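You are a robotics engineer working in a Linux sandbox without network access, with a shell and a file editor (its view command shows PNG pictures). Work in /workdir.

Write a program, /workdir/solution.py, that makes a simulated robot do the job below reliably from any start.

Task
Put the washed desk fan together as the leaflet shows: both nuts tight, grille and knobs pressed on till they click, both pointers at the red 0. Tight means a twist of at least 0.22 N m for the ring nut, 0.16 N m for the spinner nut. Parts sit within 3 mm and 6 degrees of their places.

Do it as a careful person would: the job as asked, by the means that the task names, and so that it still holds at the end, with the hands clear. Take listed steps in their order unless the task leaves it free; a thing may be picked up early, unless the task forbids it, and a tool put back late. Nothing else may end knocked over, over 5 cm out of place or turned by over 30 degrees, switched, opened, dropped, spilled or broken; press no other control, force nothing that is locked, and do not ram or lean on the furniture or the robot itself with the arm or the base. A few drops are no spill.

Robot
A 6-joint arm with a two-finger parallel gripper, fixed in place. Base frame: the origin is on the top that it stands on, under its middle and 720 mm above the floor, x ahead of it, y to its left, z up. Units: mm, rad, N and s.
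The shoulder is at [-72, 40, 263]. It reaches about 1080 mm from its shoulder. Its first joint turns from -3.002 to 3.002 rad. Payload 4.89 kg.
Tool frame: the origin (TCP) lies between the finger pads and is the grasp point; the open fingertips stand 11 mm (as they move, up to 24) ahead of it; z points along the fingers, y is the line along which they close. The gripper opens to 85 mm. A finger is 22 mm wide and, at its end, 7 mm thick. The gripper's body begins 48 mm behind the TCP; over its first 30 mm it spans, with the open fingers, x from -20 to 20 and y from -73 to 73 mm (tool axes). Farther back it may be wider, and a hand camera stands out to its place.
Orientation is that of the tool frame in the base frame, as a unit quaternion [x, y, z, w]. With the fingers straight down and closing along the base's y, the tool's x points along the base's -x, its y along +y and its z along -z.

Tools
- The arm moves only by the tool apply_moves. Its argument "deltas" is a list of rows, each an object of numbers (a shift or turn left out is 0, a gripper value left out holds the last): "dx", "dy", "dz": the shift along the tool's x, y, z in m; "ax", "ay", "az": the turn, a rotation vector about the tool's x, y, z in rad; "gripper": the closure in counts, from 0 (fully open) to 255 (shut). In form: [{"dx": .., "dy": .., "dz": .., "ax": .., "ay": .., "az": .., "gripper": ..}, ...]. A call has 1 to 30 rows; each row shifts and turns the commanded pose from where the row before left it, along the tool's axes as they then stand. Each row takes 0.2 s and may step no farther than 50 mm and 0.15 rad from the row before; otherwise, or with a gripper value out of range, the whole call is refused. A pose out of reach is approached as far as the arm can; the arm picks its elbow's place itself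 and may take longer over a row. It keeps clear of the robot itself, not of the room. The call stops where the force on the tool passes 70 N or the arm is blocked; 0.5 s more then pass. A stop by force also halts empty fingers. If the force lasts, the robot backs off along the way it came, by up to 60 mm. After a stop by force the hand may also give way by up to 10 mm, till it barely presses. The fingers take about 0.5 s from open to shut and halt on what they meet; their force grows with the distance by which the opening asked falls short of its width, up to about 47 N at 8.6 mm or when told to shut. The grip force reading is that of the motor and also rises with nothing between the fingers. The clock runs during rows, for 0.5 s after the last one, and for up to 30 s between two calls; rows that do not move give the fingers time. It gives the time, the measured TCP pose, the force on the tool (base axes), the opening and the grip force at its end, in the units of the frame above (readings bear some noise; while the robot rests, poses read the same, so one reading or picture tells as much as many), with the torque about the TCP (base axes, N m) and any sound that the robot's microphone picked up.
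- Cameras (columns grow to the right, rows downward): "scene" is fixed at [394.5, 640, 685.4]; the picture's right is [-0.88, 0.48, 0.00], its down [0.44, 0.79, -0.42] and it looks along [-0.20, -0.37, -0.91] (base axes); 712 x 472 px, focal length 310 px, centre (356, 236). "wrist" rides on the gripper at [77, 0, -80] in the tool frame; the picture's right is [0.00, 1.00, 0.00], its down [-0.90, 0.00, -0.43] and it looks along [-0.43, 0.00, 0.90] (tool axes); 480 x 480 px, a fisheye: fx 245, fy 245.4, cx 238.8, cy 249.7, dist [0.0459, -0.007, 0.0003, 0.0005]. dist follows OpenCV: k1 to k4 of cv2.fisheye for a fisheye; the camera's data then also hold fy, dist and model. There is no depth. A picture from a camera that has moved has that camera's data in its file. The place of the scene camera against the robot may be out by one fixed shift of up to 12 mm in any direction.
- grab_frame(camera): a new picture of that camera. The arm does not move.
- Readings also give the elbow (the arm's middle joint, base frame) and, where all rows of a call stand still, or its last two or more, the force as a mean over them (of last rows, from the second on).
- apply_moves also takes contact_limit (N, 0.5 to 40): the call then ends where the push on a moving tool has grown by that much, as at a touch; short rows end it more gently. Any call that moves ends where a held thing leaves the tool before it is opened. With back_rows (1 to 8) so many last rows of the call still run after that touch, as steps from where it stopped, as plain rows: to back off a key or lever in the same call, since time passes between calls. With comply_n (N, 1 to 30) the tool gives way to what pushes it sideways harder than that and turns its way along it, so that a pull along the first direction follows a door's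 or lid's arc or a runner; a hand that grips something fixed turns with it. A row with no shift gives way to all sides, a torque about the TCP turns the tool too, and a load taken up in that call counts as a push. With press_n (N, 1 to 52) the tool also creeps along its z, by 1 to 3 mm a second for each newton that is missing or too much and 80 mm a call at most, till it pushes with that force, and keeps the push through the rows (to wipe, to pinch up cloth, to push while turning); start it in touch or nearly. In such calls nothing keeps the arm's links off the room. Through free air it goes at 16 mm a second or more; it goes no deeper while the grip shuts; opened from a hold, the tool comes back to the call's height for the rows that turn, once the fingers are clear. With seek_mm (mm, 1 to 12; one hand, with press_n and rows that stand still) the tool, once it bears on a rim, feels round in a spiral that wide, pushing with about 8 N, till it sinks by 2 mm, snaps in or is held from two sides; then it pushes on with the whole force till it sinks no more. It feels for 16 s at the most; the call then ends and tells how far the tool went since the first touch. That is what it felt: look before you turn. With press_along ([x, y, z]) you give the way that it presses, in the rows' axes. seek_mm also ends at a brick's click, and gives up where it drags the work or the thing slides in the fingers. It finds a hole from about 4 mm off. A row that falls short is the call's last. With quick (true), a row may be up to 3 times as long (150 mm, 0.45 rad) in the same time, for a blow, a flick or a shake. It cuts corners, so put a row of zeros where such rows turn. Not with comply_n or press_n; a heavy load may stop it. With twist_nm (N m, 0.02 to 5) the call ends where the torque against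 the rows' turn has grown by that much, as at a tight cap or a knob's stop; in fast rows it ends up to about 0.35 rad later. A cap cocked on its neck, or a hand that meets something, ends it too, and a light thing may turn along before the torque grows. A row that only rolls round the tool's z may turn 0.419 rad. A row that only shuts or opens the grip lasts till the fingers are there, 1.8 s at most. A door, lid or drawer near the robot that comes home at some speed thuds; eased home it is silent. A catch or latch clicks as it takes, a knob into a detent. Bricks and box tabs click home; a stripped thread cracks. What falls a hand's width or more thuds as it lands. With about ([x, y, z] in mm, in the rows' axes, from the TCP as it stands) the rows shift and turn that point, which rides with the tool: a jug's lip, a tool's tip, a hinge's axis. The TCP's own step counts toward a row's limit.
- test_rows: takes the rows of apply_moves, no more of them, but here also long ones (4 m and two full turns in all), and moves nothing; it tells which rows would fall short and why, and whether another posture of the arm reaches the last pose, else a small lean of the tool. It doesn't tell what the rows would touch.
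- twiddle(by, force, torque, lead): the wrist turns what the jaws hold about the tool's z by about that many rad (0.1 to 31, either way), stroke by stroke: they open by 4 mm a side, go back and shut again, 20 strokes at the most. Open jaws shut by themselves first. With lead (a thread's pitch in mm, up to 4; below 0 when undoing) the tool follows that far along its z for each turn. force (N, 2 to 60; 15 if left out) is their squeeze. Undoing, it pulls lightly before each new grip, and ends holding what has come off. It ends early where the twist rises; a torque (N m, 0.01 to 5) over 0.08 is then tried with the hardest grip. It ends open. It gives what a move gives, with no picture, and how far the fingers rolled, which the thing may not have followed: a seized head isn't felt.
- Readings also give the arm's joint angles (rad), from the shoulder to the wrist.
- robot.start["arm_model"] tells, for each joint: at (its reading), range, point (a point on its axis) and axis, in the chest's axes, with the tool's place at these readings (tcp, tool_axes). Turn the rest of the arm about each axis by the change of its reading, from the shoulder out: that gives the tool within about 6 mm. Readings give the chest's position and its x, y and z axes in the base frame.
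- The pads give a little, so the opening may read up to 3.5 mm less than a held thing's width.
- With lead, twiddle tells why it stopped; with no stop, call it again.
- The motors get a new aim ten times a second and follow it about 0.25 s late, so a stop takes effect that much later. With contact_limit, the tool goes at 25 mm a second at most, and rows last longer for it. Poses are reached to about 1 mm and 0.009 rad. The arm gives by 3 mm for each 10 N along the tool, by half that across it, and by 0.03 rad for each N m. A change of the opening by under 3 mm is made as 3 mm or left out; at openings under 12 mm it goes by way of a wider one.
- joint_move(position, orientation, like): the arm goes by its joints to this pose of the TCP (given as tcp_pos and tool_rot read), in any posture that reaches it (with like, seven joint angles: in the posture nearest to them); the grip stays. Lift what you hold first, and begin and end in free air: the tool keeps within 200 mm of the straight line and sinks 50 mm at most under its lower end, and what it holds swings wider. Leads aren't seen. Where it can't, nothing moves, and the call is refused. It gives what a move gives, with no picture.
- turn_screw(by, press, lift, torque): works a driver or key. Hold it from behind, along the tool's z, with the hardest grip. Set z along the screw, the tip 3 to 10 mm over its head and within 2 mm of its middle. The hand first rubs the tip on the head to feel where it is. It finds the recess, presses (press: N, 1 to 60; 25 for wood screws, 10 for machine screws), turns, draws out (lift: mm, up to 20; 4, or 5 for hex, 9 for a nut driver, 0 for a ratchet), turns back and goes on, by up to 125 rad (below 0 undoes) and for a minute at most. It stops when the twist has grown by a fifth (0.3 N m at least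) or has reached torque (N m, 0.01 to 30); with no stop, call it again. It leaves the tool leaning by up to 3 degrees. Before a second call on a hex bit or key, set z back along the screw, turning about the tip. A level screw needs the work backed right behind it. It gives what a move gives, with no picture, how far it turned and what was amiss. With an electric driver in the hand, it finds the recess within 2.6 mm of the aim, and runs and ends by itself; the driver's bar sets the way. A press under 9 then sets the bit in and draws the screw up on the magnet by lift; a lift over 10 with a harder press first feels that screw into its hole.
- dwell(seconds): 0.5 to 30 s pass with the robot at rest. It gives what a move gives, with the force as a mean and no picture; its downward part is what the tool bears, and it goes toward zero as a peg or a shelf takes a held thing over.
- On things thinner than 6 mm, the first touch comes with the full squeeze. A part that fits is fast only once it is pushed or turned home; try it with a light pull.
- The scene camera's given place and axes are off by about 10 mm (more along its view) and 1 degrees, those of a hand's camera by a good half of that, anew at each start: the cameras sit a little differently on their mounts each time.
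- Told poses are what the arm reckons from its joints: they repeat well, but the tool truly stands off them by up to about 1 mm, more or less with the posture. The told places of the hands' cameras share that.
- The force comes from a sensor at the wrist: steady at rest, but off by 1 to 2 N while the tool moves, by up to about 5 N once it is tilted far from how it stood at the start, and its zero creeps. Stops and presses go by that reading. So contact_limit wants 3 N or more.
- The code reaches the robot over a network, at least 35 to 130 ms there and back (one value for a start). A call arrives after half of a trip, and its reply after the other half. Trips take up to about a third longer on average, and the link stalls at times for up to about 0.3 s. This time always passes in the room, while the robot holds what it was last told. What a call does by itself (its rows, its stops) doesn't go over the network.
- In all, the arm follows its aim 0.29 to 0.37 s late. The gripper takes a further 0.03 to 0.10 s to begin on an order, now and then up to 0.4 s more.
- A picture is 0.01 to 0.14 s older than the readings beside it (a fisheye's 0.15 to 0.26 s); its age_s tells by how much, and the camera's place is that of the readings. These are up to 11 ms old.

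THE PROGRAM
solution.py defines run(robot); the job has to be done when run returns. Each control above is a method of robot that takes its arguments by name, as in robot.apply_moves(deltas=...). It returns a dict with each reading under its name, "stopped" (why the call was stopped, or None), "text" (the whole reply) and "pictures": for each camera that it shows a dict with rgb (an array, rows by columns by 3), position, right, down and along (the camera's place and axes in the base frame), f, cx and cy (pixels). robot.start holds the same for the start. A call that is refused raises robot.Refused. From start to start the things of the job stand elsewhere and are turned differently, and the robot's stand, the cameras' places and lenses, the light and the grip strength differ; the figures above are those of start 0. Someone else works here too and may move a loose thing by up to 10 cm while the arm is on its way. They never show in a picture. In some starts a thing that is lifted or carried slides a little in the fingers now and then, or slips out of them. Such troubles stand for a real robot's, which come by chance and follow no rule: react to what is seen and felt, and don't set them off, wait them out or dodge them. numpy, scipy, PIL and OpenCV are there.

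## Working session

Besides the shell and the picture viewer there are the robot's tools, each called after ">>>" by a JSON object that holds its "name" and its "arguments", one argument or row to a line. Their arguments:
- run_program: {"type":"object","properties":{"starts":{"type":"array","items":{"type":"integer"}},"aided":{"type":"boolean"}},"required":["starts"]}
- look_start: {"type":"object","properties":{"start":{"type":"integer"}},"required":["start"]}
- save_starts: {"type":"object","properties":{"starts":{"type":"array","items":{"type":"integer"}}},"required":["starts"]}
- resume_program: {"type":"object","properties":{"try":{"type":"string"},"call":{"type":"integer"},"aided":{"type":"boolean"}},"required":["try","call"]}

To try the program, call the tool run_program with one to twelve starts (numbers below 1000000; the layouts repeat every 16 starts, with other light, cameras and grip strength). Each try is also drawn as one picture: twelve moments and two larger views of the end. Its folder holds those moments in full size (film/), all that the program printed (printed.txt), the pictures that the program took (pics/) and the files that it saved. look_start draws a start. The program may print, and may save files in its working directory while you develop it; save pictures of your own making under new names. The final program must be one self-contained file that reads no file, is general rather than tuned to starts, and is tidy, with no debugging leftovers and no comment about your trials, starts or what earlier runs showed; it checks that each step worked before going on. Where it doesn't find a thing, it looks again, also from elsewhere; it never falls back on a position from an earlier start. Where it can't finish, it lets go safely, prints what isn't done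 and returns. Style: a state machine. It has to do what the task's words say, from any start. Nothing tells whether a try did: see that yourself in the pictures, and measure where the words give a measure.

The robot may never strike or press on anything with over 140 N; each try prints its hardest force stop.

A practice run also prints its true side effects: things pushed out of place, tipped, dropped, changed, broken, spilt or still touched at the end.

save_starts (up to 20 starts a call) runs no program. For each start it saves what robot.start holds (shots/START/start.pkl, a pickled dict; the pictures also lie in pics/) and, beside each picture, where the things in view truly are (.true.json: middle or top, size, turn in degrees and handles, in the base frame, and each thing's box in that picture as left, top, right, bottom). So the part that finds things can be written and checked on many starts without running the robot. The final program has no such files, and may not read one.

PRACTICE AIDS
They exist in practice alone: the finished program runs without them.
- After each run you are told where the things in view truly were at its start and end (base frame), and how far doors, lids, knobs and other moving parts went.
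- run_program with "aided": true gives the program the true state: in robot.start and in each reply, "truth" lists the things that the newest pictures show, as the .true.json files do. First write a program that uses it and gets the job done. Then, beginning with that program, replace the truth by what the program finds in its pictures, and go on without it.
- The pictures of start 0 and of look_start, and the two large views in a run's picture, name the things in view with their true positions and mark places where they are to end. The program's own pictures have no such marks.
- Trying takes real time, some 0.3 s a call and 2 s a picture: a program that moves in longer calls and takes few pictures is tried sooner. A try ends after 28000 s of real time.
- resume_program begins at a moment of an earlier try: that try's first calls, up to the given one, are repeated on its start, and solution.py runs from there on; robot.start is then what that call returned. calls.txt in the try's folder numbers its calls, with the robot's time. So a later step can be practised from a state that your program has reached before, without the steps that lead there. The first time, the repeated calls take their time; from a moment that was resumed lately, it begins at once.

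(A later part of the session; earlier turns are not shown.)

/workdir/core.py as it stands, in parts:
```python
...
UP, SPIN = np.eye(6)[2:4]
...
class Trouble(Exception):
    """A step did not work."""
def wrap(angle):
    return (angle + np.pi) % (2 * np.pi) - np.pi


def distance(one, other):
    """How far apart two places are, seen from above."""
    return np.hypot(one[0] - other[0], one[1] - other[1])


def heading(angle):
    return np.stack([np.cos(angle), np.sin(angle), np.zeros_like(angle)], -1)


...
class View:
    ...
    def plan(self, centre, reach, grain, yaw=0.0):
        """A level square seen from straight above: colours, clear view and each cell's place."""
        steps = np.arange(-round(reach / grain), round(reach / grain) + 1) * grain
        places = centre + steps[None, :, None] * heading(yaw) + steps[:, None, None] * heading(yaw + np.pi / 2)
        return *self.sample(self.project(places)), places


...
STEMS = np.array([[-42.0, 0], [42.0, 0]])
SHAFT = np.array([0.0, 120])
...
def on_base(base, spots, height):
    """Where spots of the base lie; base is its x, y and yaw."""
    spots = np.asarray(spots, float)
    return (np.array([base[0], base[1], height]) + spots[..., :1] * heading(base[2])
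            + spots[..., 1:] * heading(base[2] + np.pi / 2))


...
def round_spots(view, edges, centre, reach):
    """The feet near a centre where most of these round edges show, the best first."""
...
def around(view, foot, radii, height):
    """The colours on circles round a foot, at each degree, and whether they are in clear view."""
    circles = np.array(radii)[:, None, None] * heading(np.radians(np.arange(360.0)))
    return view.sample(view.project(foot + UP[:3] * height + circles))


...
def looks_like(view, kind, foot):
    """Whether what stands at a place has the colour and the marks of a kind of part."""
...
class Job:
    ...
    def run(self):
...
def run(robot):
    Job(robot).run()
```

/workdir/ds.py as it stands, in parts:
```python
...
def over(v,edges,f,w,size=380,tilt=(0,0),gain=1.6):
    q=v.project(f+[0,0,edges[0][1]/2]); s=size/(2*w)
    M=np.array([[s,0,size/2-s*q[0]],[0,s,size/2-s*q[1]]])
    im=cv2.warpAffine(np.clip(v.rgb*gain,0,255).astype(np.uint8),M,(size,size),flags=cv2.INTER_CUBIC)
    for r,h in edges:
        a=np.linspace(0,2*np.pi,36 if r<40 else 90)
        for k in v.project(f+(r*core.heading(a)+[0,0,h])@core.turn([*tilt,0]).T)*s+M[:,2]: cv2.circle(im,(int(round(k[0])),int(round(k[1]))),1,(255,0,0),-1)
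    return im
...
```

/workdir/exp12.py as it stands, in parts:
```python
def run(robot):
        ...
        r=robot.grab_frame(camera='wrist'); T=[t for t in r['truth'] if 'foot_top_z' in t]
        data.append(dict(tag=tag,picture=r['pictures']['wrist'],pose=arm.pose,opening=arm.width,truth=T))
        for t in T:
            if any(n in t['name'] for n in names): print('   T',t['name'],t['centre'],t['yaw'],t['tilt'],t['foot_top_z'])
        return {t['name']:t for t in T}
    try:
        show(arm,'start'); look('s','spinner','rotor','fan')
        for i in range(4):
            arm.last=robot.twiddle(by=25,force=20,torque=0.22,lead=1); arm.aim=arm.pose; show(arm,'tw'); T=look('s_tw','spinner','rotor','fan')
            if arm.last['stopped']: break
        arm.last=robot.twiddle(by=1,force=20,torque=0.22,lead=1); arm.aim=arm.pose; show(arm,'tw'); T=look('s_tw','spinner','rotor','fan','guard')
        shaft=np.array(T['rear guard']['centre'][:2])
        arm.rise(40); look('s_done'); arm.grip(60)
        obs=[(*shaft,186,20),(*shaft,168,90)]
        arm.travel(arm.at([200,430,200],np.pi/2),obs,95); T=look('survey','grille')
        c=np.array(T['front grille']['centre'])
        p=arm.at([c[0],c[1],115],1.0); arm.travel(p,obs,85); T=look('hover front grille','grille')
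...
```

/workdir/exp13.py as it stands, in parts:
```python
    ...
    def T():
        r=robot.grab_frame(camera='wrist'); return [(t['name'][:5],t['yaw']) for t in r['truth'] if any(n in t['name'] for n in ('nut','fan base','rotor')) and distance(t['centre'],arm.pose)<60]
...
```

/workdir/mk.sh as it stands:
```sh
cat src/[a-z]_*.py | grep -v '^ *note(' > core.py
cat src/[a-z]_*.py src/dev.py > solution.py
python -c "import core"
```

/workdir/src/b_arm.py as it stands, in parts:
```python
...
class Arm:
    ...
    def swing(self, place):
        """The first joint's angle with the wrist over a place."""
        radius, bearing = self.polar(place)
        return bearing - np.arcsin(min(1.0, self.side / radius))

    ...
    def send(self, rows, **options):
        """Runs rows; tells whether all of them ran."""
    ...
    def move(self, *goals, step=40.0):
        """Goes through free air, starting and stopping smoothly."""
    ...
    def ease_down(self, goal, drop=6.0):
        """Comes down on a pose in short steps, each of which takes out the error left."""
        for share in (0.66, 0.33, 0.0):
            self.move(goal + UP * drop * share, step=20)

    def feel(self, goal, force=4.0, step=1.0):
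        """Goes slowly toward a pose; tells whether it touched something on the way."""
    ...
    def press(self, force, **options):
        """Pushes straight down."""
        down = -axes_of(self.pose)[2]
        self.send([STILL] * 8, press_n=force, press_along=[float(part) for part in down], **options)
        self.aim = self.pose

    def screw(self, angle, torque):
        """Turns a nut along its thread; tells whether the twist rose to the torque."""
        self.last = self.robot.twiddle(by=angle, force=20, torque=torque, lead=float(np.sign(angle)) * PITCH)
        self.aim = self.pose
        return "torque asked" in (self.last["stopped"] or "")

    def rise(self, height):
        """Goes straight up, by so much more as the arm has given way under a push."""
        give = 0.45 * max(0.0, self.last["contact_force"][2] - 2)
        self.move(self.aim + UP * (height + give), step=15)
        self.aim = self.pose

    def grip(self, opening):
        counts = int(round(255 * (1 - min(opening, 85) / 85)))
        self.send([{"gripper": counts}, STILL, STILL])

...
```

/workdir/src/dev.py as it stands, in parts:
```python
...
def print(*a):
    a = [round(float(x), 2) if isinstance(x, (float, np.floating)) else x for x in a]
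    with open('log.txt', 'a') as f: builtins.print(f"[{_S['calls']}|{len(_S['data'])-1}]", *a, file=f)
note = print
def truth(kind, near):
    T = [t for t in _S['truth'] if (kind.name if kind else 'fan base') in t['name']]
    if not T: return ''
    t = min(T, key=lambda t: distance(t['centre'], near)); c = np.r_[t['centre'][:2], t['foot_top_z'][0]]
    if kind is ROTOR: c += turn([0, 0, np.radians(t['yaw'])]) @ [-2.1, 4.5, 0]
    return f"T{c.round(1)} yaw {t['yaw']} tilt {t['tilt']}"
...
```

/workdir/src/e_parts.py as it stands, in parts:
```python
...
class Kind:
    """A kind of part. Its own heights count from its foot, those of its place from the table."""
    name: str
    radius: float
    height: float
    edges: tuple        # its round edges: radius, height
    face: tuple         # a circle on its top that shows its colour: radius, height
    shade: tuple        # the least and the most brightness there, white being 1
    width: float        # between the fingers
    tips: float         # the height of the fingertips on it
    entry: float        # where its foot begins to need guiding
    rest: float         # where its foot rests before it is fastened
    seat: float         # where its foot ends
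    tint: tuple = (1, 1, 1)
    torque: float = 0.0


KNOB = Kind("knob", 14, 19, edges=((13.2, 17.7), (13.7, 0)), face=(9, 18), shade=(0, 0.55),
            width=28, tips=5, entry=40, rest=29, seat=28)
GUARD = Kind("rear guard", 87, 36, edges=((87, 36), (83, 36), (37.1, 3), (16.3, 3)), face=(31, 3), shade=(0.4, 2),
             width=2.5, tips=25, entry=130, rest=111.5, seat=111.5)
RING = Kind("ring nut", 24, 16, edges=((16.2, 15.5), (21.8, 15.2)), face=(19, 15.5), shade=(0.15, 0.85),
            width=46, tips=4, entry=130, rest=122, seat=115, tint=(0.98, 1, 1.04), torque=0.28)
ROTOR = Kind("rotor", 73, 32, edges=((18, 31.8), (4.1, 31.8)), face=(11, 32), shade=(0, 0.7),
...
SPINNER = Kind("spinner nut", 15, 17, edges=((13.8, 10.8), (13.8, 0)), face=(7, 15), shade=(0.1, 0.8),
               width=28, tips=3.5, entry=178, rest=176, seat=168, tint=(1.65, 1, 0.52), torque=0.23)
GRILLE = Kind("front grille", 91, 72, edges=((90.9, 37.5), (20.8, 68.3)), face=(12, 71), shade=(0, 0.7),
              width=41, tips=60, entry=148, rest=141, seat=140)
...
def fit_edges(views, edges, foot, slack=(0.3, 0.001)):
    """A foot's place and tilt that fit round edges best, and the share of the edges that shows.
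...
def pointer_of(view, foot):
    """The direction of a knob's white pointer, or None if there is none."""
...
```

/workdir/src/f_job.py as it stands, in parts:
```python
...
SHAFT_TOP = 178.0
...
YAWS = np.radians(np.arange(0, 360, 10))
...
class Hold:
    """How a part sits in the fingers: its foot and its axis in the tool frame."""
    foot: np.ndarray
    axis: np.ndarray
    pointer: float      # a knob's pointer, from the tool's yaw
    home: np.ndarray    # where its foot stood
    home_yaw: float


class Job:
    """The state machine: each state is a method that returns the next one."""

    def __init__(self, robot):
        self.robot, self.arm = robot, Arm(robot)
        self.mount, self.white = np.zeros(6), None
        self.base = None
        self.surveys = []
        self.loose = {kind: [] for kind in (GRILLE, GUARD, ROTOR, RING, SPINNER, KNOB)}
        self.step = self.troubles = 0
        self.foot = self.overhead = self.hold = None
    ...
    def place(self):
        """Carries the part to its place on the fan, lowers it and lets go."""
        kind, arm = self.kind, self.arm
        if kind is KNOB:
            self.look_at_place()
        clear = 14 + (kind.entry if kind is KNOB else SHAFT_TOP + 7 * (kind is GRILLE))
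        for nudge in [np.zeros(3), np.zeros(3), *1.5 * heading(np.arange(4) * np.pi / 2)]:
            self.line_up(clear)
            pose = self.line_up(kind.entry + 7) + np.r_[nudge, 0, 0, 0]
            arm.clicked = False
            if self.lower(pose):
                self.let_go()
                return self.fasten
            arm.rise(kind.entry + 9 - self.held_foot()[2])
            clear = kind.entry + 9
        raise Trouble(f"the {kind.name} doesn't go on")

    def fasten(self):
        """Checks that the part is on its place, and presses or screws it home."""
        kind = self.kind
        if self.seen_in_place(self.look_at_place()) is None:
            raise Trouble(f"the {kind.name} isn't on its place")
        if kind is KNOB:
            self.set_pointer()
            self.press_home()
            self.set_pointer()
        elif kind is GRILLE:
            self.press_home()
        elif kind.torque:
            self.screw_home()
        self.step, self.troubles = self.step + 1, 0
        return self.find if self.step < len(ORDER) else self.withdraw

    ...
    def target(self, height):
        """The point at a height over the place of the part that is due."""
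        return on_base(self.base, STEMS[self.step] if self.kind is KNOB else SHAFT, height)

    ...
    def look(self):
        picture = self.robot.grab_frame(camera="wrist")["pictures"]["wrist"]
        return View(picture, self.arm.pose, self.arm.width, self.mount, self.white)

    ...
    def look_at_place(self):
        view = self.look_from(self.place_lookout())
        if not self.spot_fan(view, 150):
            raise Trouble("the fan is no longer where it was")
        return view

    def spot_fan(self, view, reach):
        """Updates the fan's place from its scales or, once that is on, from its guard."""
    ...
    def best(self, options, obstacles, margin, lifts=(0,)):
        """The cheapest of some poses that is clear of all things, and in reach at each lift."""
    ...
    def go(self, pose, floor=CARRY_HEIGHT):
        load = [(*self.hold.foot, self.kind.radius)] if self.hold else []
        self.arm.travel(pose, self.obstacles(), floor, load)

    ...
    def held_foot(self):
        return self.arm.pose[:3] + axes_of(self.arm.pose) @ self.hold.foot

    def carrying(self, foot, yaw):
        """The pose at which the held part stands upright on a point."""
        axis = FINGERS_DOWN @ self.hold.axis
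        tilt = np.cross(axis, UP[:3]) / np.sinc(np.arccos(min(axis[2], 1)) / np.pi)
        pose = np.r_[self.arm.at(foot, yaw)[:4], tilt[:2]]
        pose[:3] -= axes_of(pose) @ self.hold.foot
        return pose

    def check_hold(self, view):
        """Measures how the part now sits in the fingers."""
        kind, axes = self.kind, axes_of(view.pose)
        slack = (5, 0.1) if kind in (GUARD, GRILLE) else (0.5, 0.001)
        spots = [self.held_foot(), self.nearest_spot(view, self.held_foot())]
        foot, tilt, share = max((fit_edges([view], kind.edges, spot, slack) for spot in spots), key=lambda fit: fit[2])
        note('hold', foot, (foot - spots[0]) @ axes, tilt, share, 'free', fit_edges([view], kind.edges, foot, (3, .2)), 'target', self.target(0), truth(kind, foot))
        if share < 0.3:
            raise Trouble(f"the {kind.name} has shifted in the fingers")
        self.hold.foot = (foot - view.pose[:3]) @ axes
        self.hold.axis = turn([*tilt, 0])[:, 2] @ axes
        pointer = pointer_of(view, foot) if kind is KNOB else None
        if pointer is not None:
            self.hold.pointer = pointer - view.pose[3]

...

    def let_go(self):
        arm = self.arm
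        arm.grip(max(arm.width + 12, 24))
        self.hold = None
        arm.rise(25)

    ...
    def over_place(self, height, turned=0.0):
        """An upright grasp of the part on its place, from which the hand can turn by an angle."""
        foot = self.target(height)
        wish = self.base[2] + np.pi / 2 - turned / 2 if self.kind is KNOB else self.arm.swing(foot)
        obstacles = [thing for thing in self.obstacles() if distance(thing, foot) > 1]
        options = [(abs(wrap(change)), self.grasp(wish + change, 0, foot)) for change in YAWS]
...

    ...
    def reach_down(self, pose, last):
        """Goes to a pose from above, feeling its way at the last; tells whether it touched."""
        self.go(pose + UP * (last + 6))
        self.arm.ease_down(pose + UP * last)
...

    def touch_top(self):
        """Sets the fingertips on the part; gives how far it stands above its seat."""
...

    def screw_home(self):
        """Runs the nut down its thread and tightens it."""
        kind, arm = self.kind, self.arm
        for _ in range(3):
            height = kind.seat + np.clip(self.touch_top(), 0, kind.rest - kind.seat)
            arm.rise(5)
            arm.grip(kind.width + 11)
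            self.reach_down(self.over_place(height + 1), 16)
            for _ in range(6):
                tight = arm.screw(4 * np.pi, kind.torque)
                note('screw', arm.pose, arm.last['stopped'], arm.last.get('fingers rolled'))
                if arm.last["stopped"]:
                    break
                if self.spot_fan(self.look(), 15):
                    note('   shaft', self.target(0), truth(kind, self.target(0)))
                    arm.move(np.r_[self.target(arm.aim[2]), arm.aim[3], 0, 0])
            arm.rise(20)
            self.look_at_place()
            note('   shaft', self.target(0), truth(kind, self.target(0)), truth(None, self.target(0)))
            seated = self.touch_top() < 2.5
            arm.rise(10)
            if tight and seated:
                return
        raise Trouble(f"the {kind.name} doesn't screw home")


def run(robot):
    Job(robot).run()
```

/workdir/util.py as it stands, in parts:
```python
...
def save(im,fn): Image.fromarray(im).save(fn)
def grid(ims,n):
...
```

```bash
cd /workdir && cat > ed.py <<'E'
def sub(fn,*pairs):
    s=open('src/'+fn).read()
    for a,b in zip(pairs[::2],pairs[1::2]):
        if isinstance(a,tuple):
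            i=s.index(a[0]); j=s.index(a[1],i+1); s=s[:i]+b+s[j:]
        else:
            assert s.count(a)==1,(s.count(a),a); s=s.replace(a,b)
    open('src/'+fn,'w').write(s)
E
python - <<'E'
from ed import sub
sub('e_parts.py','    torque: float = 0.0','    torque: float = 0.0   # at which a nut is tight, in N m','torque=0.28','torque=0.22','torque=0.23','torque=0.16')
sub('b_arm.py','    def rise(','''    def twist(self, readings):
        """The mean torque about the vertical: single readings chatter under a grip."""
        return np.mean([self.robot.dwell(seconds=0.5)["moment"][2] for _ in range(readings)])

    def rise(''')
sub('f_job.py',
('    pointer: float ','\n\nclass Job'),'''    pointer: float      # a knob's pointer, from the tool's yaw
    home: np.ndarray    # where its foot stood, and the tool's yaw there
    home_yaw: float
''',
('        clear = 14 +','    def fasten'),'''        clear = 14 + (kind.entry if kind is KNOB else SHAFT_TOP + 7 * (kind is GRILLE))
        yaw = self.choose_yaw(clear)
        for nudge in [np.zeros(3), np.zeros(3), *1.5 * heading(np.arange(4) * np.pi / 2)]:
            self.line_up(clear, yaw)
            pose = self.line_up(kind.entry + 7, yaw) + np.r_[nudge, 0, 0, 0]
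            arm.clicked = False
            if self.lower(pose):
                self.let_go()
                return self.fasten
            clear = kind.entry + 9
            arm.rise(clear - self.held_foot()[2])
        raise Trouble(f"the {kind.name} doesn't go on")

''',
('        pointer = pointer_of(view, foot) if kind is KNOB else None\n        if pointer is not','    def let_go'),'''
    def choose_yaw(self, height):
        """The tool's yaw for placing: a knob's pointer toward 0, the scales in view beside the guard."""
        kind, foot = self.kind, self.target(self.kind.rest)
        wish = {KNOB: self.base[2] + np.pi / 2 - self.hold.pointer,
                GUARD: self.base[2] + np.radians(160)}.get(kind, self.arm.swing(foot))
        options = [(abs(wrap(change)), self.carrying(foot, wish + change)) for change in YAWS]
        obstacles = [thing for thing in self.obstacles() if distance(thing, foot) > 1]
        return self.best(options, obstacles, 1, lifts=(height - kind.rest, 0))[3]

    def line_up(self, height, yaw):
        """Brings the held part over its place by sight; gives the pose that does so."""
        pose = self.carrying(self.target(height), yaw)
        for _ in range(3):
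            if distance(pose, self.arm.aim) > 8:
                self.go(pose)
            else:
                self.arm.move(pose, step=10)
            view = self.look()
            if self.kind is not KNOB and not self.spot_fan(view, 130):
                raise Trouble("the fan is no longer where it was")
            self.check_hold(view)
            pose = self.carrying(self.target(height), yaw)
            if np.linalg.norm((pose - view.pose) * [1, 1, 0, 0, 50, 50]) < 2.5:
                break
        return pose

    def lower(self, pose):
        """Lowers the held part from a pose over its place; tells whether it went on."""
        kind, arm = self.kind, self.arm
        arm.ease_down(pose - UP * 4, drop=4)
        arm.feel(pose - UP * (kind.entry + 10 - kind.rest), force=3)
        note('touch', self.held_foot(), arm.last['contact_force'])
        for aid in ({"comply_n": 2}, {"seek_mm": 4}):
            if self.held_foot()[2] > kind.rest + 3.5 and kind is not GUARD:
                arm.press(7, **aid)
                note(aid, self.held_foot(), arm.last['contact_force'])
        return self.held_foot()[2] < kind.rest + 3.5

''',
('    def screw_home','\n\ndef run'),'''    def screw_home(self):
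        """Runs the nut down its thread and tightens it."""
        kind, arm = self.kind, self.arm
        height = kind.seat + np.clip(self.touch_top(), 0, kind.rest - kind.seat)
        arm.rise(5)
        arm.grip(kind.width + 11)
        self.reach_down(self.over_place(height + 1), 16)
        stops = 0
        for _ in range(9):
            stopped = arm.screw(0.5 if stops else 4 * np.pi, kind.torque + 0.065)
            note('screw', arm.pose, arm.last['stopped'], arm.last.get('fingers rolled'))
            if self.spot_fan(self.look(), 15):
                arm.move(np.r_[self.target(arm.aim[2]), arm.aim[3], 0, 0])
            note('   shaft', self.target(0), truth(kind, self.target(0)), truth(None, self.target(0)))
            stops += stopped
            if stopped and (self.bears_twist() or stops == 3):
                break
        else:
            raise Trouble(f"the {kind.name} doesn't get tight")
        arm.rise(20)
        self.look_at_place()
        note('   shaft', self.target(0), truth(kind, self.target(0)), truth(None, self.target(0)))
        if self.touch_top() > 2.5:
            raise Trouble(f"the {kind.name} jams before it is home")
        arm.rise(10)

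    def bears_twist(self):
        """Grips the nut and turns on a little at a time; tells whether it bears the twist asked."""
        kind, arm = self.kind, self.arm
        zero = arm.twist(2)
        arm.grip(kind.width - (4 if kind is RING else 10))
        for _ in range(8):
            arm.send([{"az": 0.005}] * 4)
            twist = arm.twist(12) - zero
            note('twist', twist)
            if twist > kind.torque + 0.035:
                break
        arm.grip(kind.width + 11)
        arm.aim = arm.pose
        return twist > kind.torque + 0.035
''')
sub('f_job.py',"""note('hold', foot, (foot - spots[0]) @ axes, tilt, share, 'free', fit_edges([view], kind.edges, foot, (3, .2)), 'target', self.target(0), truth(kind, foot))""",
"""note('hold', foot, (foot - spots[0]) @ axes, tilt, share, 'target', self.target(0)[:2], truth(kind, foot))""")
E
sh mk.sh
cat > rep.py <<'E'
import sys,glob,re,os
n=sys.argv[1] if len(sys.argv)>1 else sorted(os.listdir('runs'))[-1][:3]
for f in sorted(glob.glob(f'runs/{n}_*/log.txt'),key=lambda f:int(re.findall(r'start(\d+)',f)[0])):
    L=open(f).read().split('\n'); out=[]; tw=[]; pe=[]
    for i,l in enumerate(L):
        b=re.sub(r'^\[.*?\] ','',l)
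        if re.match(r'(survey|calibrate|find|pick|place|fasten|recover|withdraw):|Not done|Traceback|\w*Error',b) or (b.startswith('STOP') and 'it sank' not in b) or (b.startswith('HEARD') and b!='HEARD snap'): out.append(l[:170])
        m=re.search(r'tilt (\d+)$',b)
        if b.startswith('hold') and m and int(m.group(1))>3: out.append(re.sub(' +',' ',l)[:170])
        if b.startswith('twist') and 'twist' not in L[i+1][:18]: tw.append(b[6:])
        if b.startswith('pointer error') and 'STATE' in L[i+1]: pe.append(b.split()[2])
    print(f.split('/')[1],L[-2][:50],'snaps',sum('HEARD snap' in l for l in L),'twist',*tw,'ptr',*pe,'seeks',sum('seek_mm' in l for l in L),'touches',sum('] touch' in l for l in L))
    for l in out[:int(sys.argv[2]) if len(sys.argv)>2 else 6]: print('     ',l)
E
```

```text
(no output)
```

>>> {"name": "run_program", "arguments": {
  "starts": [2,3,9,11,14,5],
  "aided": true
}}

```text
start 2: the program ran to its end; ended at 1048 s after 502 calls; force stops 0; side effects: none; picture: runs/022_start2/film.png
truly, at the start (base frame, mm): desk fan base middle [466.0, 325.0, 89.0], turned 177.0 degrees; rear guard middle [766.0, 272.0, 22.0], turned -146.0 degrees; three-winged rotor middle [255.0, 432.0, 20.0], turned -160.0 degrees; pointer knob middle [906.0, 425.0, 14.0], turned -69.0 degrees; pointer knob middle [765.0, 441.0, 14.0], turned -51.0 degrees; ring nut middle [708.0, 491.0, 12.0], turned 89.0 degrees; spinner nut middle [117.0, 461.0, 13.0], turned 109.0 degrees; front grille middle [137.0, 279.0, 40.0], turned 180.0 degrees; teal parts tray middle [188.0, 344.0, 7.0], turned 180.0 degrees
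truly, at the end (base frame, mm): desk fan base middle [462.0, 321.0, 89.0], turned 175.0 degrees; rear guard middle [459.0, 287.0, 130.0], turned -143.0 degrees; three-winged rotor middle [457.0, 292.0, 152.0], turned 177.0 degrees; pointer knob middle [511.0, 403.0, 38.0], turned 176.0 degrees; pointer knob middle [427.0, 410.0, 38.0], turned 175.0 degrees; ring nut middle [459.0, 287.0, 123.0], turned 8.0 degrees; spinner nut middle [459.0, 287.0, 177.0], turned 44.0 degrees; front grille middle [459.0, 287.0, 176.0], turned 150.0 degrees; teal parts tray middle [188.0, 344.0, 7.0], turned 180.0 degrees; desk fan leaflet middle [455.0, -81.0, 133.0], turned 166.0 degrees; blue parts tray middle [769.0, 348.0, 7.0], turned 176.0 degrees

start 3: the program ran to its end; ended at 1383 s after 699 calls; force stops 0; side effects: none; picture: runs/022_start3/film.png
truly, at the start (base frame, mm): desk fan base middle [477.0, 268.0, 89.0], turned 176.0 degrees; rear guard middle [813.0, 180.0, 23.0], turned -164.0 degrees; three-winged rotor middle [258.0, 400.0, 20.0], turned -158.0 degrees; pointer knob middle [859.0, 408.0, 14.0], turned 177.0 degrees; pointer knob middle [667.0, 402.0, 14.0], turned 145.0 degrees; ring nut middle [647.0, 284.0, 12.0], turned 108.0 degrees; spinner nut middle [57.0, 434.0, 13.0], turned 158.0 degrees; front grille middle [147.0, 242.0, 40.0], turned -178.0 degrees; teal parts tray middle [194.0, 309.0, 7.0], turned -178.0 degrees
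truly, at the end (base frame, mm): desk fan base middle [470.0, 265.0, 89.0], turned 173.0 degrees; rear guard middle [466.0, 232.0, 130.0], turned -152.0 degrees; three-winged rotor middle [465.0, 237.0, 152.0], turned 171.0 degrees; pointer knob middle [523.0, 346.0, 38.0], turned 172.0 degrees; pointer knob middle [439.0, 356.0, 38.0], turned 172.0 degrees; spinner nut middle [466.0, 232.0, 177.0], turned -174.0 degrees; front grille middle [464.0, 229.0, 181.0], turned 154.0 degrees; blue parts tray middle [751.0, 273.0, 7.0], turned -177.0 degrees; blue t-shirt middle [1063.0, 111.0, 32.0], its own corners (two of the hem, then the upper outer ends) [[984.0, 107.0, 1.0], [1056.0, 115.0, 1.0], [1112.0, 13.0, 1.0], [1008.0, 188.0, 1.0]], the middle of its top edge [1147.0, 89.0, 5.0], 20% lying open

start 9: the program ran to its end; ended at 722 s after 442 calls; force stops 0; side effects: none; picture: runs/022_start9/film.png
truly, at the start (base frame, mm): desk fan base middle [466.0, 286.0, 89.0], turned 6.0 degrees; rear guard middle [760.0, 236.0, 22.0], turned -2.0 degrees; three-winged rotor middle [249.0, 427.0, 20.0], turned -158.0 degrees; pointer knob middle [919.0, 396.0, 10.0], turned -144.0 degrees; pointer knob middle [767.0, 454.0, 14.0], turned -177.0 degrees; ring nut middle [643.0, 438.0, 12.0], turned -140.0 degrees; spinner nut middle [71.0, 456.0, 13.0], turned -11.0 degrees; front grille middle [138.0, 270.0, 40.0], turned -178.0 degrees; teal parts tray middle [186.0, 336.0, 7.0], turned -178.0 degrees
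truly, at the end (base frame, mm): desk fan base middle [466.0, 286.0, 89.0], turned 6.0 degrees; rear guard middle [463.0, 320.0, 130.0], turned -161.0 degrees; three-winged rotor middle [249.0, 427.0, 20.0], turned -158.0 degrees; pointer knob middle [433.0, 196.0, 38.0], turned 6.0 degrees; pointer knob middle [517.0, 205.0, 38.0], turned 6.0 degrees; ring nut middle [462.0, 320.0, 130.0], turned -137.0 degrees; spinner nut middle [71.0, 456.0, 13.0], turned -11.0 degrees; front grille middle [138.0, 270.0, 40.0], turned -178.0 degrees; blue parts tray middle [744.0, 320.0, 7.0], turned 179.0 degrees; blue t-shirt middle [1063.0, 161.0, 32.0], its own corners (two of the hem, then the upper outer ends) [[984.0, 157.0, 1.0], [1056.0, 165.0, 1.0], [1112.0, 63.0, 1.0], [1008.0, 238.0, 1.0]], the middle of its top edge [1147.0, 139.0, 5.0], 20% lying open

start 11: the program ran to its end; ended at 1028 s after 429 calls; force stops 0; side effects: none; picture: runs/022_start11/film.png
truly, at the start (base frame, mm): desk fan base middle [419.0, 276.0, 89.0], turned -3.0 degrees; rear guard middle [780.0, 302.0, 22.0], turned 174.0 degrees; three-winged rotor middle [210.0, 423.0, 20.0], turned -162.0 degrees; pointer knob middle [863.0, 490.0, 14.0], turned -33.0 degrees; pointer knob middle [694.0, 460.0, 14.0], turned -57.0 degrees; ring nut middle [610.0, 430.0, 12.0], turned 89.0 degrees; spinner nut middle [41.0, 453.0, 13.0], turned 113.0 degrees; front grille middle [89.0, 273.0, 40.0], turned 178.0 degrees; teal parts tray middle [141.0, 337.0, 7.0], turned 178.0 degrees
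truly, at the end (base frame, mm): desk fan base middle [416.0, 278.0, 89.0], turned -1.0 degrees; rear guard middle [417.0, 312.0, 130.0], turned -13.0 degrees; three-winged rotor middle [415.0, 316.0, 152.0], turned -177.0 degrees; pointer knob middle [372.0, 192.0, 38.0], turned -1.0 degrees; pointer knob middle [456.0, 191.0, 38.0], turned -2.0 degrees; ring nut middle [417.0, 312.0, 123.0], turned 75.0 degrees; spinner nut middle [417.0, 312.0, 177.0], turned 49.0 degrees; front grille middle [417.0, 312.0, 176.0], turned 153.0 degrees; teal parts tray middle [141.0, 337.0, 7.0], turned 178.0 degrees; blue parts tray middle [707.0, 372.0, 7.0], turned 172.0 degrees; desk fan leaflet middle [385.0, -75.0, 133.0], turned 179.0 degrees
truly, parts that move: pedal bin lid turns from 0 (shut) to 94 (open) degrees: -0 at the start, -0 to -0 on the way, -0 at the end

start 14: the program ran to its end; ended at 1048 s after 465 calls; force stops 0; side effects: none; picture: runs/022_start14/film.png
truly, at the start (base frame, mm): desk fan base middle [494.0, 343.0, 89.0], turned 180.0 degrees; rear guard middle [783.0, 234.0, 23.0], turned -113.0 degrees; three-winged rotor middle [259.0, 408.0, 20.0], turned -166.0 degrees; pointer knob middle [859.0, 403.0, 14.0], turned 168.0 degrees; pointer knob middle [702.0, 508.0, 10.0], turned -99.0 degrees; ring nut middle [663.0, 438.0, 12.0], turned -84.0 degrees; spinner nut middle [85.0, 485.0, 13.0], turned 103.0 degrees; front grille middle [127.0, 268.0, 40.0], turned 174.0 degrees; teal parts tray middle [184.0, 327.0, 7.0], turned 174.0 degrees
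truly, at the end (base frame, mm): desk fan base middle [488.0, 340.0, 89.0], turned 178.0 degrees; rear guard middle [488.0, 306.0, 130.0], turned -104.0 degrees; three-winged rotor middle [485.0, 311.0, 152.0], turned 179.0 degrees; pointer knob middle [534.0, 424.0, 38.0], turned 176.0 degrees; pointer knob middle [450.0, 428.0, 38.0], turned 179.0 degrees; ring nut middle [487.0, 306.0, 123.0], turned -72.0 degrees; spinner nut middle [487.0, 306.0, 177.0], turned 37.0 degrees; front grille middle [488.0, 306.0, 176.0], turned 143.0 degrees; desk fan leaflet middle [537.0, -42.0, 133.0], turned 180.0 degrees; blue parts tray middle [780.0, 330.0, 7.0], turned -176.0 degrees; teal parts tray middle [184.0, 327.0, 7.0], turned 174.0 degrees

start 5: the program ran to its end; ended at 1047 s after 458 calls; force stops 0; side effects: none; picture: runs/022_start5/film.png
truly, at the start (base frame, mm): desk fan base middle [464.0, 330.0, 89.0], turned 179.0 degrees; rear guard middle [830.0, 264.0, 22.0], turned -90.0 degrees; three-winged rotor middle [267.0, 439.0, 20.0], turned -164.0 degrees; pointer knob middle [878.0, 491.0, 14.0], turned -48.0 degrees; pointer knob middle [782.0, 482.0, 14.0], turned -116.0 degrees; ring nut middle [656.0, 382.0, 12.0], turned 7.0 degrees; spinner nut middle [115.0, 434.0, 13.0], turned -23.0 degrees; front grille middle [140.0, 294.0, 40.0], turned 176.0 degrees; desk fan leaflet middle [442.0, -15.0, 133.0], turned 172.0 degrees
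truly, at the end (base frame, mm): desk fan base middle [461.0, 326.0, 89.0], turned 177.0 degrees; rear guard middle [460.0, 292.0, 130.0], turned -80.0 degrees; three-winged rotor middle [457.0, 297.0, 152.0], turned 178.0 degrees; pointer knob middle [506.0, 410.0, 38.0], turned 176.0 degrees; pointer knob middle [423.0, 414.0, 38.0], turned 178.0 degrees; ring nut middle [459.0, 292.0, 123.0], turned 48.0 degrees; spinner nut middle [459.0, 292.0, 177.0], turned -117.0 degrees; front grille middle [460.0, 292.0, 176.0], turned 146.0 degrees; desk fan leaflet middle [442.0, -15.0, 133.0], turned 172.0 degrees; teal parts tray middle [194.0, 355.0, 7.0], turned 176.0 degrees; blue parts tray middle [772.0, 339.0, 7.0], turned -176.0 degrees
```

```bash
cd /workdir && python rep.py
```

```text
022_start2 [502|66] The fan is put together. snaps 3 twist 0.03 0.33 0.22 ptr -0.18 0.17 seeks 2 touches 7
      [148|35] fasten: the ring nut isn't on its place
      [484|64] fasten: the fan is no longer where it was
022_start3 [699|171] Not done: front grille snaps 2 twist 0.29 0.2 ptr 0.73 0.68 seeks 2 touches 7
      [112|27] pick: the fingers missed the rear guard
      [132|33] pick: the fingers missed the rear guard
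      [152|39] pick: the fingers missed the rear guard
      [478|81] fasten: the front grille isn't on its place
      [515|96] find: the front grille is nowhere to be seen
      [551|111] find: the front grille is nowhere to be seen
022_start5 [458|64] The fan is put together. snaps 3 twist 0.29 0.2 ptr 1.41 -0.48 seeks 1 touches 7
022_start9 [442|135] Not done: ring nut, rotor, spinner nut,  snaps 2 twist ptr -0.14 -0.1 seeks 0 touches 4
      [62|17] fasten: the knob isn't on its stem
      [81|21] fasten: the knob isn't on its stem
      [100|25] fasten: the knob isn't on its stem
      [119|29] fasten: the knob isn't on its stem
      [138|33] fasten: the knob isn't on its stem
      [185|43] fasten: the knob isn't on its place
022_start11 [429|75] The fan is put together. snaps 3 twist 0.3 0.22 ptr 0.1 1.29 seeks 1 touches 7
      [37|13] hold [371.36 194.4 55.55] [-2.23 0.21 0.25] [-0. -0.] 0.62 target [372.3 192.17] T[372. 194. 54.] yaw -2.0 tilt 4
      [39|14] hold [373.33 191.17 47.46] [ 0.76 -0.34 -0.15] [-0. -0.] 0.69 target [372.3 192.17] T[374. 192. 46.] yaw -2.0 tilt 4
      [127|30] pick: the fingers missed the rear guard
      [142|36] pick: the rear guard is no longer where it was
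022_start14 [465|72] The fan is put together. snaps 3 twist 0.35 0.23 ptr 1.44 -1.67 seeks 1 touches 7
      [88|23] fasten: the knob isn't on its place
      [105|30] pick: the hand can't get there
```

```bash
cd /workdir && cat > lg.sh <<'E'
# usage: lg.sh run from_call to_call
awk -F'[][|]' -v a=$2 -v b=$3 '$2>=a && $2<=b' runs/$1/log.txt | sed 's/array//g' | tr -s ' ' | grep -v STATE | cut -c1-${4:-170}
E
grep -n "screw\|twist\|shaft" runs/022_start2/log.txt | tr -s ' ' | cut -c1-150 | head -24; echo; sh lg.sh 022_start3 160 185; sh lg.sh 022_start3 455 480; grep -h "gripped" runs/022_*/log.txt | grep -- "-8[0-9]" | tr -s ' '; grep "fasten:" runs/022_start9/log.txt | tail -2
python - <<'E'
import ds,util
from core import *
ims=[]
for r,i,k in (('022_start2',35,RING),('022_start9',17,KNOB),('022_start9',43,KNOB),('022_start14',23,KNOB)):
    x=ds.run(r)[i]; v=x['view']; p=on_base(x['base'],STEMS[x['step']] if k is KNOB else SHAFT,k.rest)
    sp=round_spots(v,k.edges,p,10)[0]; print(r,i,sp-p,looks_like(v,k,sp),fit_edges([v],k.edges,sp)[2],pointer_of(v,sp))
    c,cl=around(v,sp,[k.face[0],k.radius+9],k.face[1]); print(np.percentile((c+4)/v.white,[20,50,80],axis=1).reshape(3,6))
    ims.append(ds.over(v,k.edges,sp,60,gain=1))
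util.save(util.grid(ims,4),'pics/v.png')
E
```

```text
77:[168|37] screw [462.5 290.5 146.7 0.35 -0. -0.02] None 12.57
78:[170|38] shaft [462.8 289.99 0. ] T[463. 291. 120.] yaw 22.0 tilt 0 T[465. 325. 0.] yaw 177.0 tilt 0
79:[171|38] screw [461.7 289.9 144.6 0.35 0.01 -0.01] None 12.57
80:[173|39] shaft [461.6 289.67 0. ] T[462. 291. 117.] yaw 23.0 tilt 0 T[464. 324. 0.] yaw 177.0 tilt 0
81:[174|39] screw [460.4 289.5 143. 0.36 -0.01 0. ] None 12.57
82:[176|40] shaft [460.83 289.06 0. ] T[461. 290. 115.] yaw 23.0 tilt 0 T[463. 323. 0.] yaw 176.0 tilt 0
83:[177|40] screw [461.4 289.2 142.7 0.16 0. -0. ] the twist at the wrist rose to the torque asked for 0.16
84:[179|41] shaft [460.33 288.79 0. ] T[461. 290. 115.] yaw 15.0 tilt 0 T[463. 323. 0.] yaw 176.0 tilt 0
85:[195|41] twist -0.05
86:[208|41] twist -0.1
87:[221|41] twist -0.09
88:[234|41] twist -0.18
89:[247|41] twist -0.23
90:[260|41] twist -0.0
91:[273|41] twist 0.03
92:[286|41] twist 0.03
93:[288|41] screw [459.6 288.9 142.7 -0.08 -0. -0. ] the twist at the wrist rose to the torque asked for 0.07
94:[290|42] shaft [459.78 288.1 0. ] T[460. 289. 115.] yaw 9.0 tilt 0 T[462. 323. 0.] yaw 176.0 tilt 0
95:[306|42] twist 0.02
96:[319|42] twist 0.23
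97:[332|42] twist 0.19
98:[345|42] twist 0.33
99:[349|43] shaft [459.36 286.8 0. ] T[460. 288. 115.] yaw 8.0 tilt 0 T[463. 322. 0.] yaw 176.0 tilt 0
126:[418|53] screw [459.9 287.3 201.3 0.35 0. -0.01] None 12.57

[167|45] foot [818.48 183.39 3.42] 0.93 -0.52 0.0 T[818. 183. 4.] yaw -161.0 tilt 0
[172|45] gripped [-0.08 0.2 -0.22 -0. -0. -0. ] 3.8 [ -0.33 -85.03 48.75]
[175|46] hold [478.16 236.17 190.19] [-3.56 0.63 0.17] [ 0. -0.] 0.84 target [475.1 235.12] T[478. 236. 191.] yaw -153.0 tilt 0
[177|47] hold [477.78 235.43 191.5 ] [-2.35 0.74 0.85] [0.01 0. ] 0.89 target [474.79 235.15] T[477. 235. 192.] yaw -149.0 tilt 0
[179|48] hold [474.36 235.21 191.9 ] [-0.06 -0.04 -0.47] [-0. 0.] 0.91 target [474.78 235.05] T[474. 235. 192.] yaw -149.0 tilt 0
[181|49] hold [474.35 235.21 137.26] [ 0.38 -0.16 0.44] [-0. 0.] 0.86 target [474.38 235.09] T[475. 235. 138.] yaw -149.0 tilt 0
[185|49] touch [473.83 235.1 110.69] [-0.6, -0.2, -0.6]
[459|76] gripped [-0.46 -0.88 0.15 0. 0. -0. ] 40.6 [-7.45 0.19 82.76]
[462|77] hold [464.79 232.81 198.89] [ 0.4 0.1 -0.13] [-0. 0.] 0.89 target [465.63 232.69] T[465. 232. 199.] yaw 155.0 tilt 0
[464|78] hold [465.93 232.78 155.36] [-0.39 -0.23 -0.01] [-0. 0.] 0.85 target [465.51 226.74] T[466. 232. 155.] yaw 155.0 tilt 0
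[466|79] hold [465.98 227.64 155.06] [ 0.3 0.06 -0.07] [ 0. -0.] 0.85 target [465.88 232.55] T[466. 227. 154.] yaw 155.0 tilt 0
[468|80] hold [465.37 232.34 154.83] [ 0.01 -0. 0.03] [ 0.01 -0. ] 0.86 target [464.9 226.84] T[465. 232. 154.] yaw 155.0 tilt 0
[472|80] touch [465.32 227.18 147.63] [0.0, -0.6, 0.6]
[473|80] {'comply_n': 2} [465.3 227.24 147.63] [-1.6, -1.3, 5.5]
[474|80] STOP stopped in row 8: it sank and bears again, or is held from two sides; the commanded pose is now the measured o [463.7, 227.9, 227.1]
[474|80] {'seek_mm': 4} [463.72 230.32 144.25] [0.1, -0.8, 2.3]
[478|81] in place [] [466.31 232.76 141. ] T[464. 229. 139.] yaw 154.0 tilt 3
[478|81] fasten: the front grille isn't on its place
[162|42] gripped [ 0.35 0.14 -0.71 -0. -0. 0. ] 2.3 [ -0.14 -85.24 48.18]
[147|37] gripped [-0.29 0.06 -0.18 -0. -0. -0. ] 2.5 [ -0.26 -84.71 48.95]
[112|27] gripped [ 0.16 -0.2 -0. 0.01 0. 0. ] 3.8 [ 0.8 -84.98 48.68]
[172|45] gripped [-0.08 0.2 -0.22 -0. -0. -0. ] 3.8 [ -0.33 -85.03 48.75]
[139|29] gripped [-0.44 -0.54 0.17 0. -0. 0. ] 2.5 [ -0.17 -84.26 49.06]
[213|49] gripped [ 0.06 0.02 0.1 -0. -0. -0. ] 3.2 [ -0.23 -84.98 49.02]
[324|88] fasten: the ring nut isn't on its place
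[402|120] fasten: the ring nut isn't on its place
022_start2 35 [0.   0.71 0.  ] True 0.5176470588235295 None
[[0.65 0.65 0.67 0.81 0.81 0.8 ]
 [0.67 0.67 0.68 0.89 0.89 0.88]
 [0.7  0.69 0.7  1.   0.99 0.98]]
022_start9 17 [-0.48  0.    0.  ] False 0.972972972972973 1.6476970558791024
[[0.5  0.47 0.46 1.02 0.99 0.96]
 [0.56 0.53 0.51 1.16 1.12 1.09]
 [0.65 0.61 0.59 1.2  1.16 1.14]]
022_start9 43 [0. 0. 0.] True 1.0 1.6544971444624588
[[0.49 0.47 0.45 0.95 0.91 0.9 ]
 [0.52 0.49 0.48 1.1  1.09 1.08]
 [0.66 0.63 0.61 1.18 1.16 1.14]]
022_start14 23 [-0.58  0.    0.  ] False 0.972972972972973 4.647745594431035
[[0.43 0.41 0.41 1.12 1.08 1.07]
 [0.51 0.48 0.47 1.29 1.28 1.26]
 [0.73 0.68 0.66 1.32 1.31 1.3 ]]
```

View /workdir/pics/v.png

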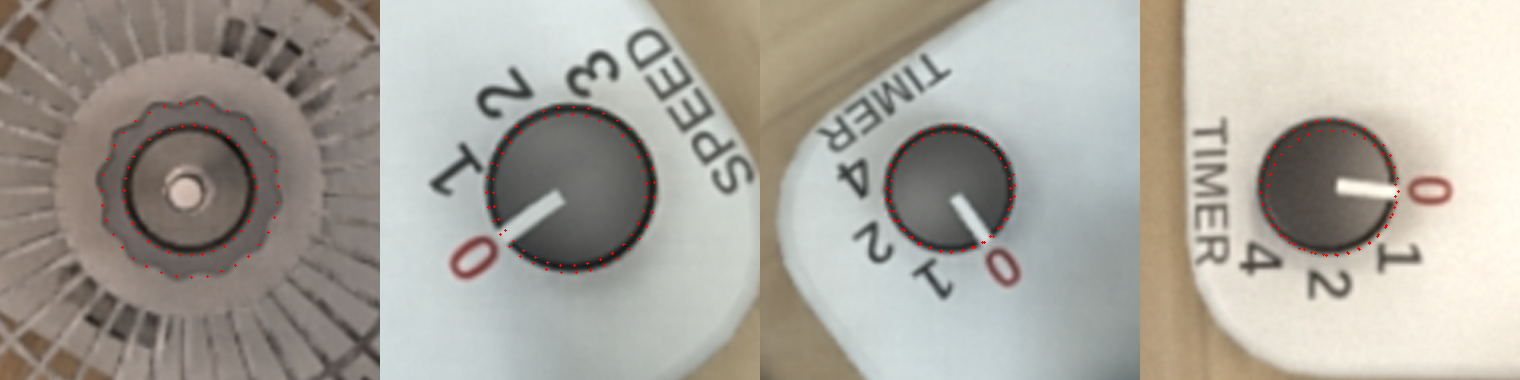

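```bash
cd /workdir && sh lg.sh 022_start14 22 135 260 | grep -v "press\|hold\|views\|touch" | cut -c1-330; python - <<'E'
import ds,util,glob
from core import *
def Y(x,n):
    t=[t for t in x['truth'] if n in t['name']]; return t[0] if t else None
for r in ['018_start8']+[f'022_start{s}' for s in (2,3,5,11,14)]:
    d=ds.run(r)
    for st,n in ((3,'ring'),(5,'spinner')):
        o=[(Y(x,n)['yaw']-Y(x,'fan base')['yaw'],Y(x,n)['foot_top_z'][0]) for x in d if x['step']==st and 'fasten' in x['tag']+' fasten'*('screw' in x['tag']) and Y(x,n) and Y(x,'fan base')]
        print(r,n,[(int((o[0][0]-a+180)%360-180),int(z)) for a,z in o])
    for x in d:
        if x['step']==3 and 'screw_home' in x['tag'] and r[-1] in '25':
            v=x['view']; f=fit_edges([v],GUARD.edges[:2],on_base(x['base'],SHAFT,111.5))[0]
            c,cl=around(v,f,np.arange(42,56,2),2); g=c[...,1]; g=(g-g[cl].mean())*cl
            F=np.fft.rfft(g.mean(0))/360; n=20+abs(F[20:]).argmax()
            print('    spokes',n,(abs(F[n])/g.std()).round(2),(-np.degrees(np.angle(F[n]))/n).round(2),Y(x,'guard')['yaw'])
E
```

```text
[22|9] cal [-0.79 0.47 13.44 5.54 7.05 5.57] [493.77 429.52 -3.15] [184.61 180.19 171.07] [535.76 429.33 0. ]
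[22|9] {'front grille': [([127.28, 268.23, 3.71])], 'rear guard': [([782.92, 234.9 , 3.92])], 'rotor': [([262.62, 404.09, 4. ])], 'ring nut': [([663.42, 438.54, 3.97])], 'spinner nut': [([ 85.29, 486.24, 4. ])], 'knob': [([859.09, 403.47, 3.98]), ([699.19, 505
[25|10] clutter [1. 1. 1. 1. 1. 2. 3. 4. 4. 3. 1. 0. 0. 0. 0. 1. 1. 1.]
[27|11] foot [858.78 403. 3.98] 0.74 -1.05 0.0 T[859. 403. 4.] yaw 168.0 tilt 0
[32|11] gripped [ 0.22 -0.2 0.09 -0. -0.01 0. ] 28.0 [ 0.25 0.07 28.52]
[44|14] {'comply_n': 2} [535.58 429.85 29.34] [-1.8, 2.4, 5.5]
[48|15] in place [([536.23, 429.5 , 28.97])] [536.04 429.15 29. ] T[536. 429. 29.] yaw 178.0 tilt 0
[50|16] in place [([535.81, 429.61, 29.1 ])] [536.04 429.15 29. ] T[536. 429. 29.] yaw 178.0 tilt 0
[50|16] pointer error 1.78 base yaw -180.28
[56|16] top [-0.04 -0.45 1.42 -0. 0. 0.01]
[59|16] HEARD snap
[62|17] in place [([535.33, 429.8 , 28.94])] [536.04 429.15 29. ] T[536. 430. 28.] yaw 178.0 tilt 0
[62|17] pointer error 1.44 base yaw -180.28
[65|18] clutter [ 5. 5. 10. 12. 13. 12. 10. 10. 8. 1. 0. 7. 7. 7. 8. 8. 8. 7.]
[67|19] foot [701.27 508.57 0.11] 0.64 -1.4 0.0 T[702. 508. 0.] yaw -99.0 tilt 0
[72|19] gripped [-0.37 -0.27 0.35 0. -0. -0. ] 27.7 [ 0.23 0.46 28.79]
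[88|23] in place [] [451.8 430.17 29. ] T[452. 430. 29.] yaw 173.0 tilt 0
[88|23] fasten: the knob isn't on its place
[92|24] in place [] [451.74 430.07 29. ] T[452. 430. 29.] yaw 173.0 tilt 0
[105|30] clutter [ 4. 4. 6. 5. 4. 5. 6. 5. 2. 0. 1. 3. 4. 5. 6. 8. 10. 6.]
[105|30] pick: the hand can't get there
[109|31] in place [([451.61, 430.21, 29.03])] [452. 430.15 29. ] T[452. 430. 29.] yaw 173.0 tilt 0
[111|32] in place [([451.51, 430.15, 29.03])] [451.89 430.06 29. ] T[452. 430. 29.] yaw 173.0 tilt 0
[113|33] in place [([451.68, 430.08, 29.12])] [451.89 430.06 29. ] T[452. 430. 29.] yaw 173.0 tilt 0
[113|33] pointer error 6.07 base yaw -180.21
[125|34] in place [([452.17, 430.38, 29.1 ])] [451.89 430.06 29. ] T[452. 430. 29.] yaw -179.0 tilt 0
[125|34] pointer error -1.21 base yaw -180.21
[131|34] top [-0.39 0.14 0.82 -0. 0. 0. ]
[134|34] HEARD snap
018_start8 ring [(0, 122), (-3, 120), (-4, 118), (-4, 115), (11, 115)]
018_start8 spinner [(0, 176), (2, 173), (6, 171), (-6, 168)]
022_start2 ring [(0, 122), (0, 122), (0, 120), (-1, 117), (-2, 115), (6, 115), (12, 115), (13, 115)]
022_start2 spinner [(0, 176), (2, 173), (3, 171), (-6, 168), (-6, 168)]
    spokes 38 0.19 -0.01 -141.0
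    spokes 34 0.2 -2.38 -141.0
    spokes 38 0.21 -0.4 -142.0
    spokes 38 0.2 -0.76 -142.0
    spokes 33 0.21 3.74 -142.0
    spokes 34 0.17 -2.73 -143.0
022_start3 ring [(0, 122), (-2, 120), (-3, 117), (-3, 115), (15, 115), (16, 115)]
022_start3 spinner [(0, 176), (1, 173), (1, 171), (-6, 168), (-6, 168)]
022_start5 ring [(0, 122), (-3, 120), (-6, 118), (-9, 115), (6, 115), (8, 115)]
022_start5 spinner [(0, 176), (-2, 173), (-3, 171), (-8, 168), (-7, 168)]
    spokes 38 0.21 2.56 -78.0
    spokes 38 0.21 2.11 -79.0
    spokes 34 0.21 -0.11 -79.0
    spokes 38 0.2 1.24 -80.0
    spokes 35 0.19 3.01 -80.0
022_start11 ring [(0, 122), (-1, 120), (-2, 117), (-2, 115), (13, 115), (14, 115)]
022_start11 spinner [(0, 176), (0, 173), (0, 171), (-3, 168), (-2, 168)]
022_start14 ring [(0, 122), (-3, 120), (-6, 118), (-6, 115), (11, 115), (11, 115)]
022_start14 spinner [(0, 176), (0, 173), (0, 171), (-5, 168), (-2, 168)]
```

```bash
cd /workdir && python - <<'E'
import ds,util,glob
from core import *
def Y(x,n):
    t=[t for t in x['truth'] if n in t['name']]; return t[0] if t else None
ims=[]
def spokes(v,f,R,h):
    c,cl=around(v,f,R,h); g=np.log(c[...,1]+10); return (ndimage.gaussian_filter1d(g,.7,mode='wrap')-ndimage.gaussian_filter1d(g,4,mode='wrap'))*ndimage.minimum_filter1d(cl,15,mode='wrap')
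for r in [f'022_start{s}' for s in (2,3,5,11,14)]:
    d=[x for x in ds.run(r) if x['step']==3 and x['tag'].endswith('screw_home')]
    fs=[fit_edges([x['view']],GUARD.edges[:2],on_base(x['base'],SHAFT,111.5))[0] for x in d]
    print(r,'true',[Y(x,'guard')['yaw'] for x in d],[Y(x,'fan base')['yaw'] for x in d],np.degrees([x['pose'][3] for x in d]).round())
    for R,h in ((np.arange(41,55,1.),2),(np.arange(56,66,1.),3)):
        P=[spokes(x['view'],f,R,h) for x,f in zip(d,fs)]; o=[]
        for p in P[1:]:
            X=(np.fft.rfft(p)*np.fft.rfft(P[0]).conj())[:,30:43].sum(); o.append((-np.degrees(np.angle(X))/36,abs(X)/180/np.linalg.norm(p)/np.linalg.norm(P[0])))
        print('   ',np.array(o).T.ravel())
    if r[-1] in '25':
        im,cl,_=d[-1]['view'].plan(fs[-1]+[0,0,2],110,.45); ims.append(np.clip(im*(.5+.5*cl[...,None]),0,255).astype(np.uint8)[::-1])
util.save(util.grid(ims,2),'pics/v.png')
E
```

```text
022_start2 true [-141.0, -141.0, -142.0, -142.0, -142.0] [177.0, 177.0, 176.0, 176.0, 176.0] [20. 20. 21.  9. -4.]
    [-0.16 -0.48 -0.33 -0.33  0.66  0.68  0.58  0.4 ]
    [-0.27 -0.52 -0.28 -0.53  0.57  0.57  0.39  0.38]
022_start3 true [-149.0, -150.0, -150.0, -150.0] [175.0, 174.0, 174.0, 174.0] [14. 14. 14. -2.]
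    [-0.64 -0.94 -0.76  0.6   0.6   0.46]
    [-0.56 -0.87 -0.84  0.57  0.58  0.39]
022_start5 true [-78.0, -79.0, -79.0, -80.0] [178.0, 178.0, 178.0, 177.0] [21. 21. 21.  6.]
    [-0.46 -0.82 -0.93  0.7   0.68  0.54]
    [-0.47 -0.89 -1.04  0.59  0.59  0.43]
022_start11 true [-14.0, -14.0, -13.0, -13.0] [-2.0, -2.0, -1.0, -1.0] [24. 25. 25.  1.]
    [0.32 0.62 1.09 0.63 0.62 0.38]
    [0.38 0.66 1.11 0.44 0.44 0.22]
022_start14 true [-100.0, -103.0, -103.0, -103.0] [179.0, 179.0, 179.0, 179.0] [21. 21. 21.  6.]
    [-2.32 -2.7  -2.64  0.55  0.53  0.47]
    [-2.21 -2.54 -2.88  0.49  0.45  0.35]
```

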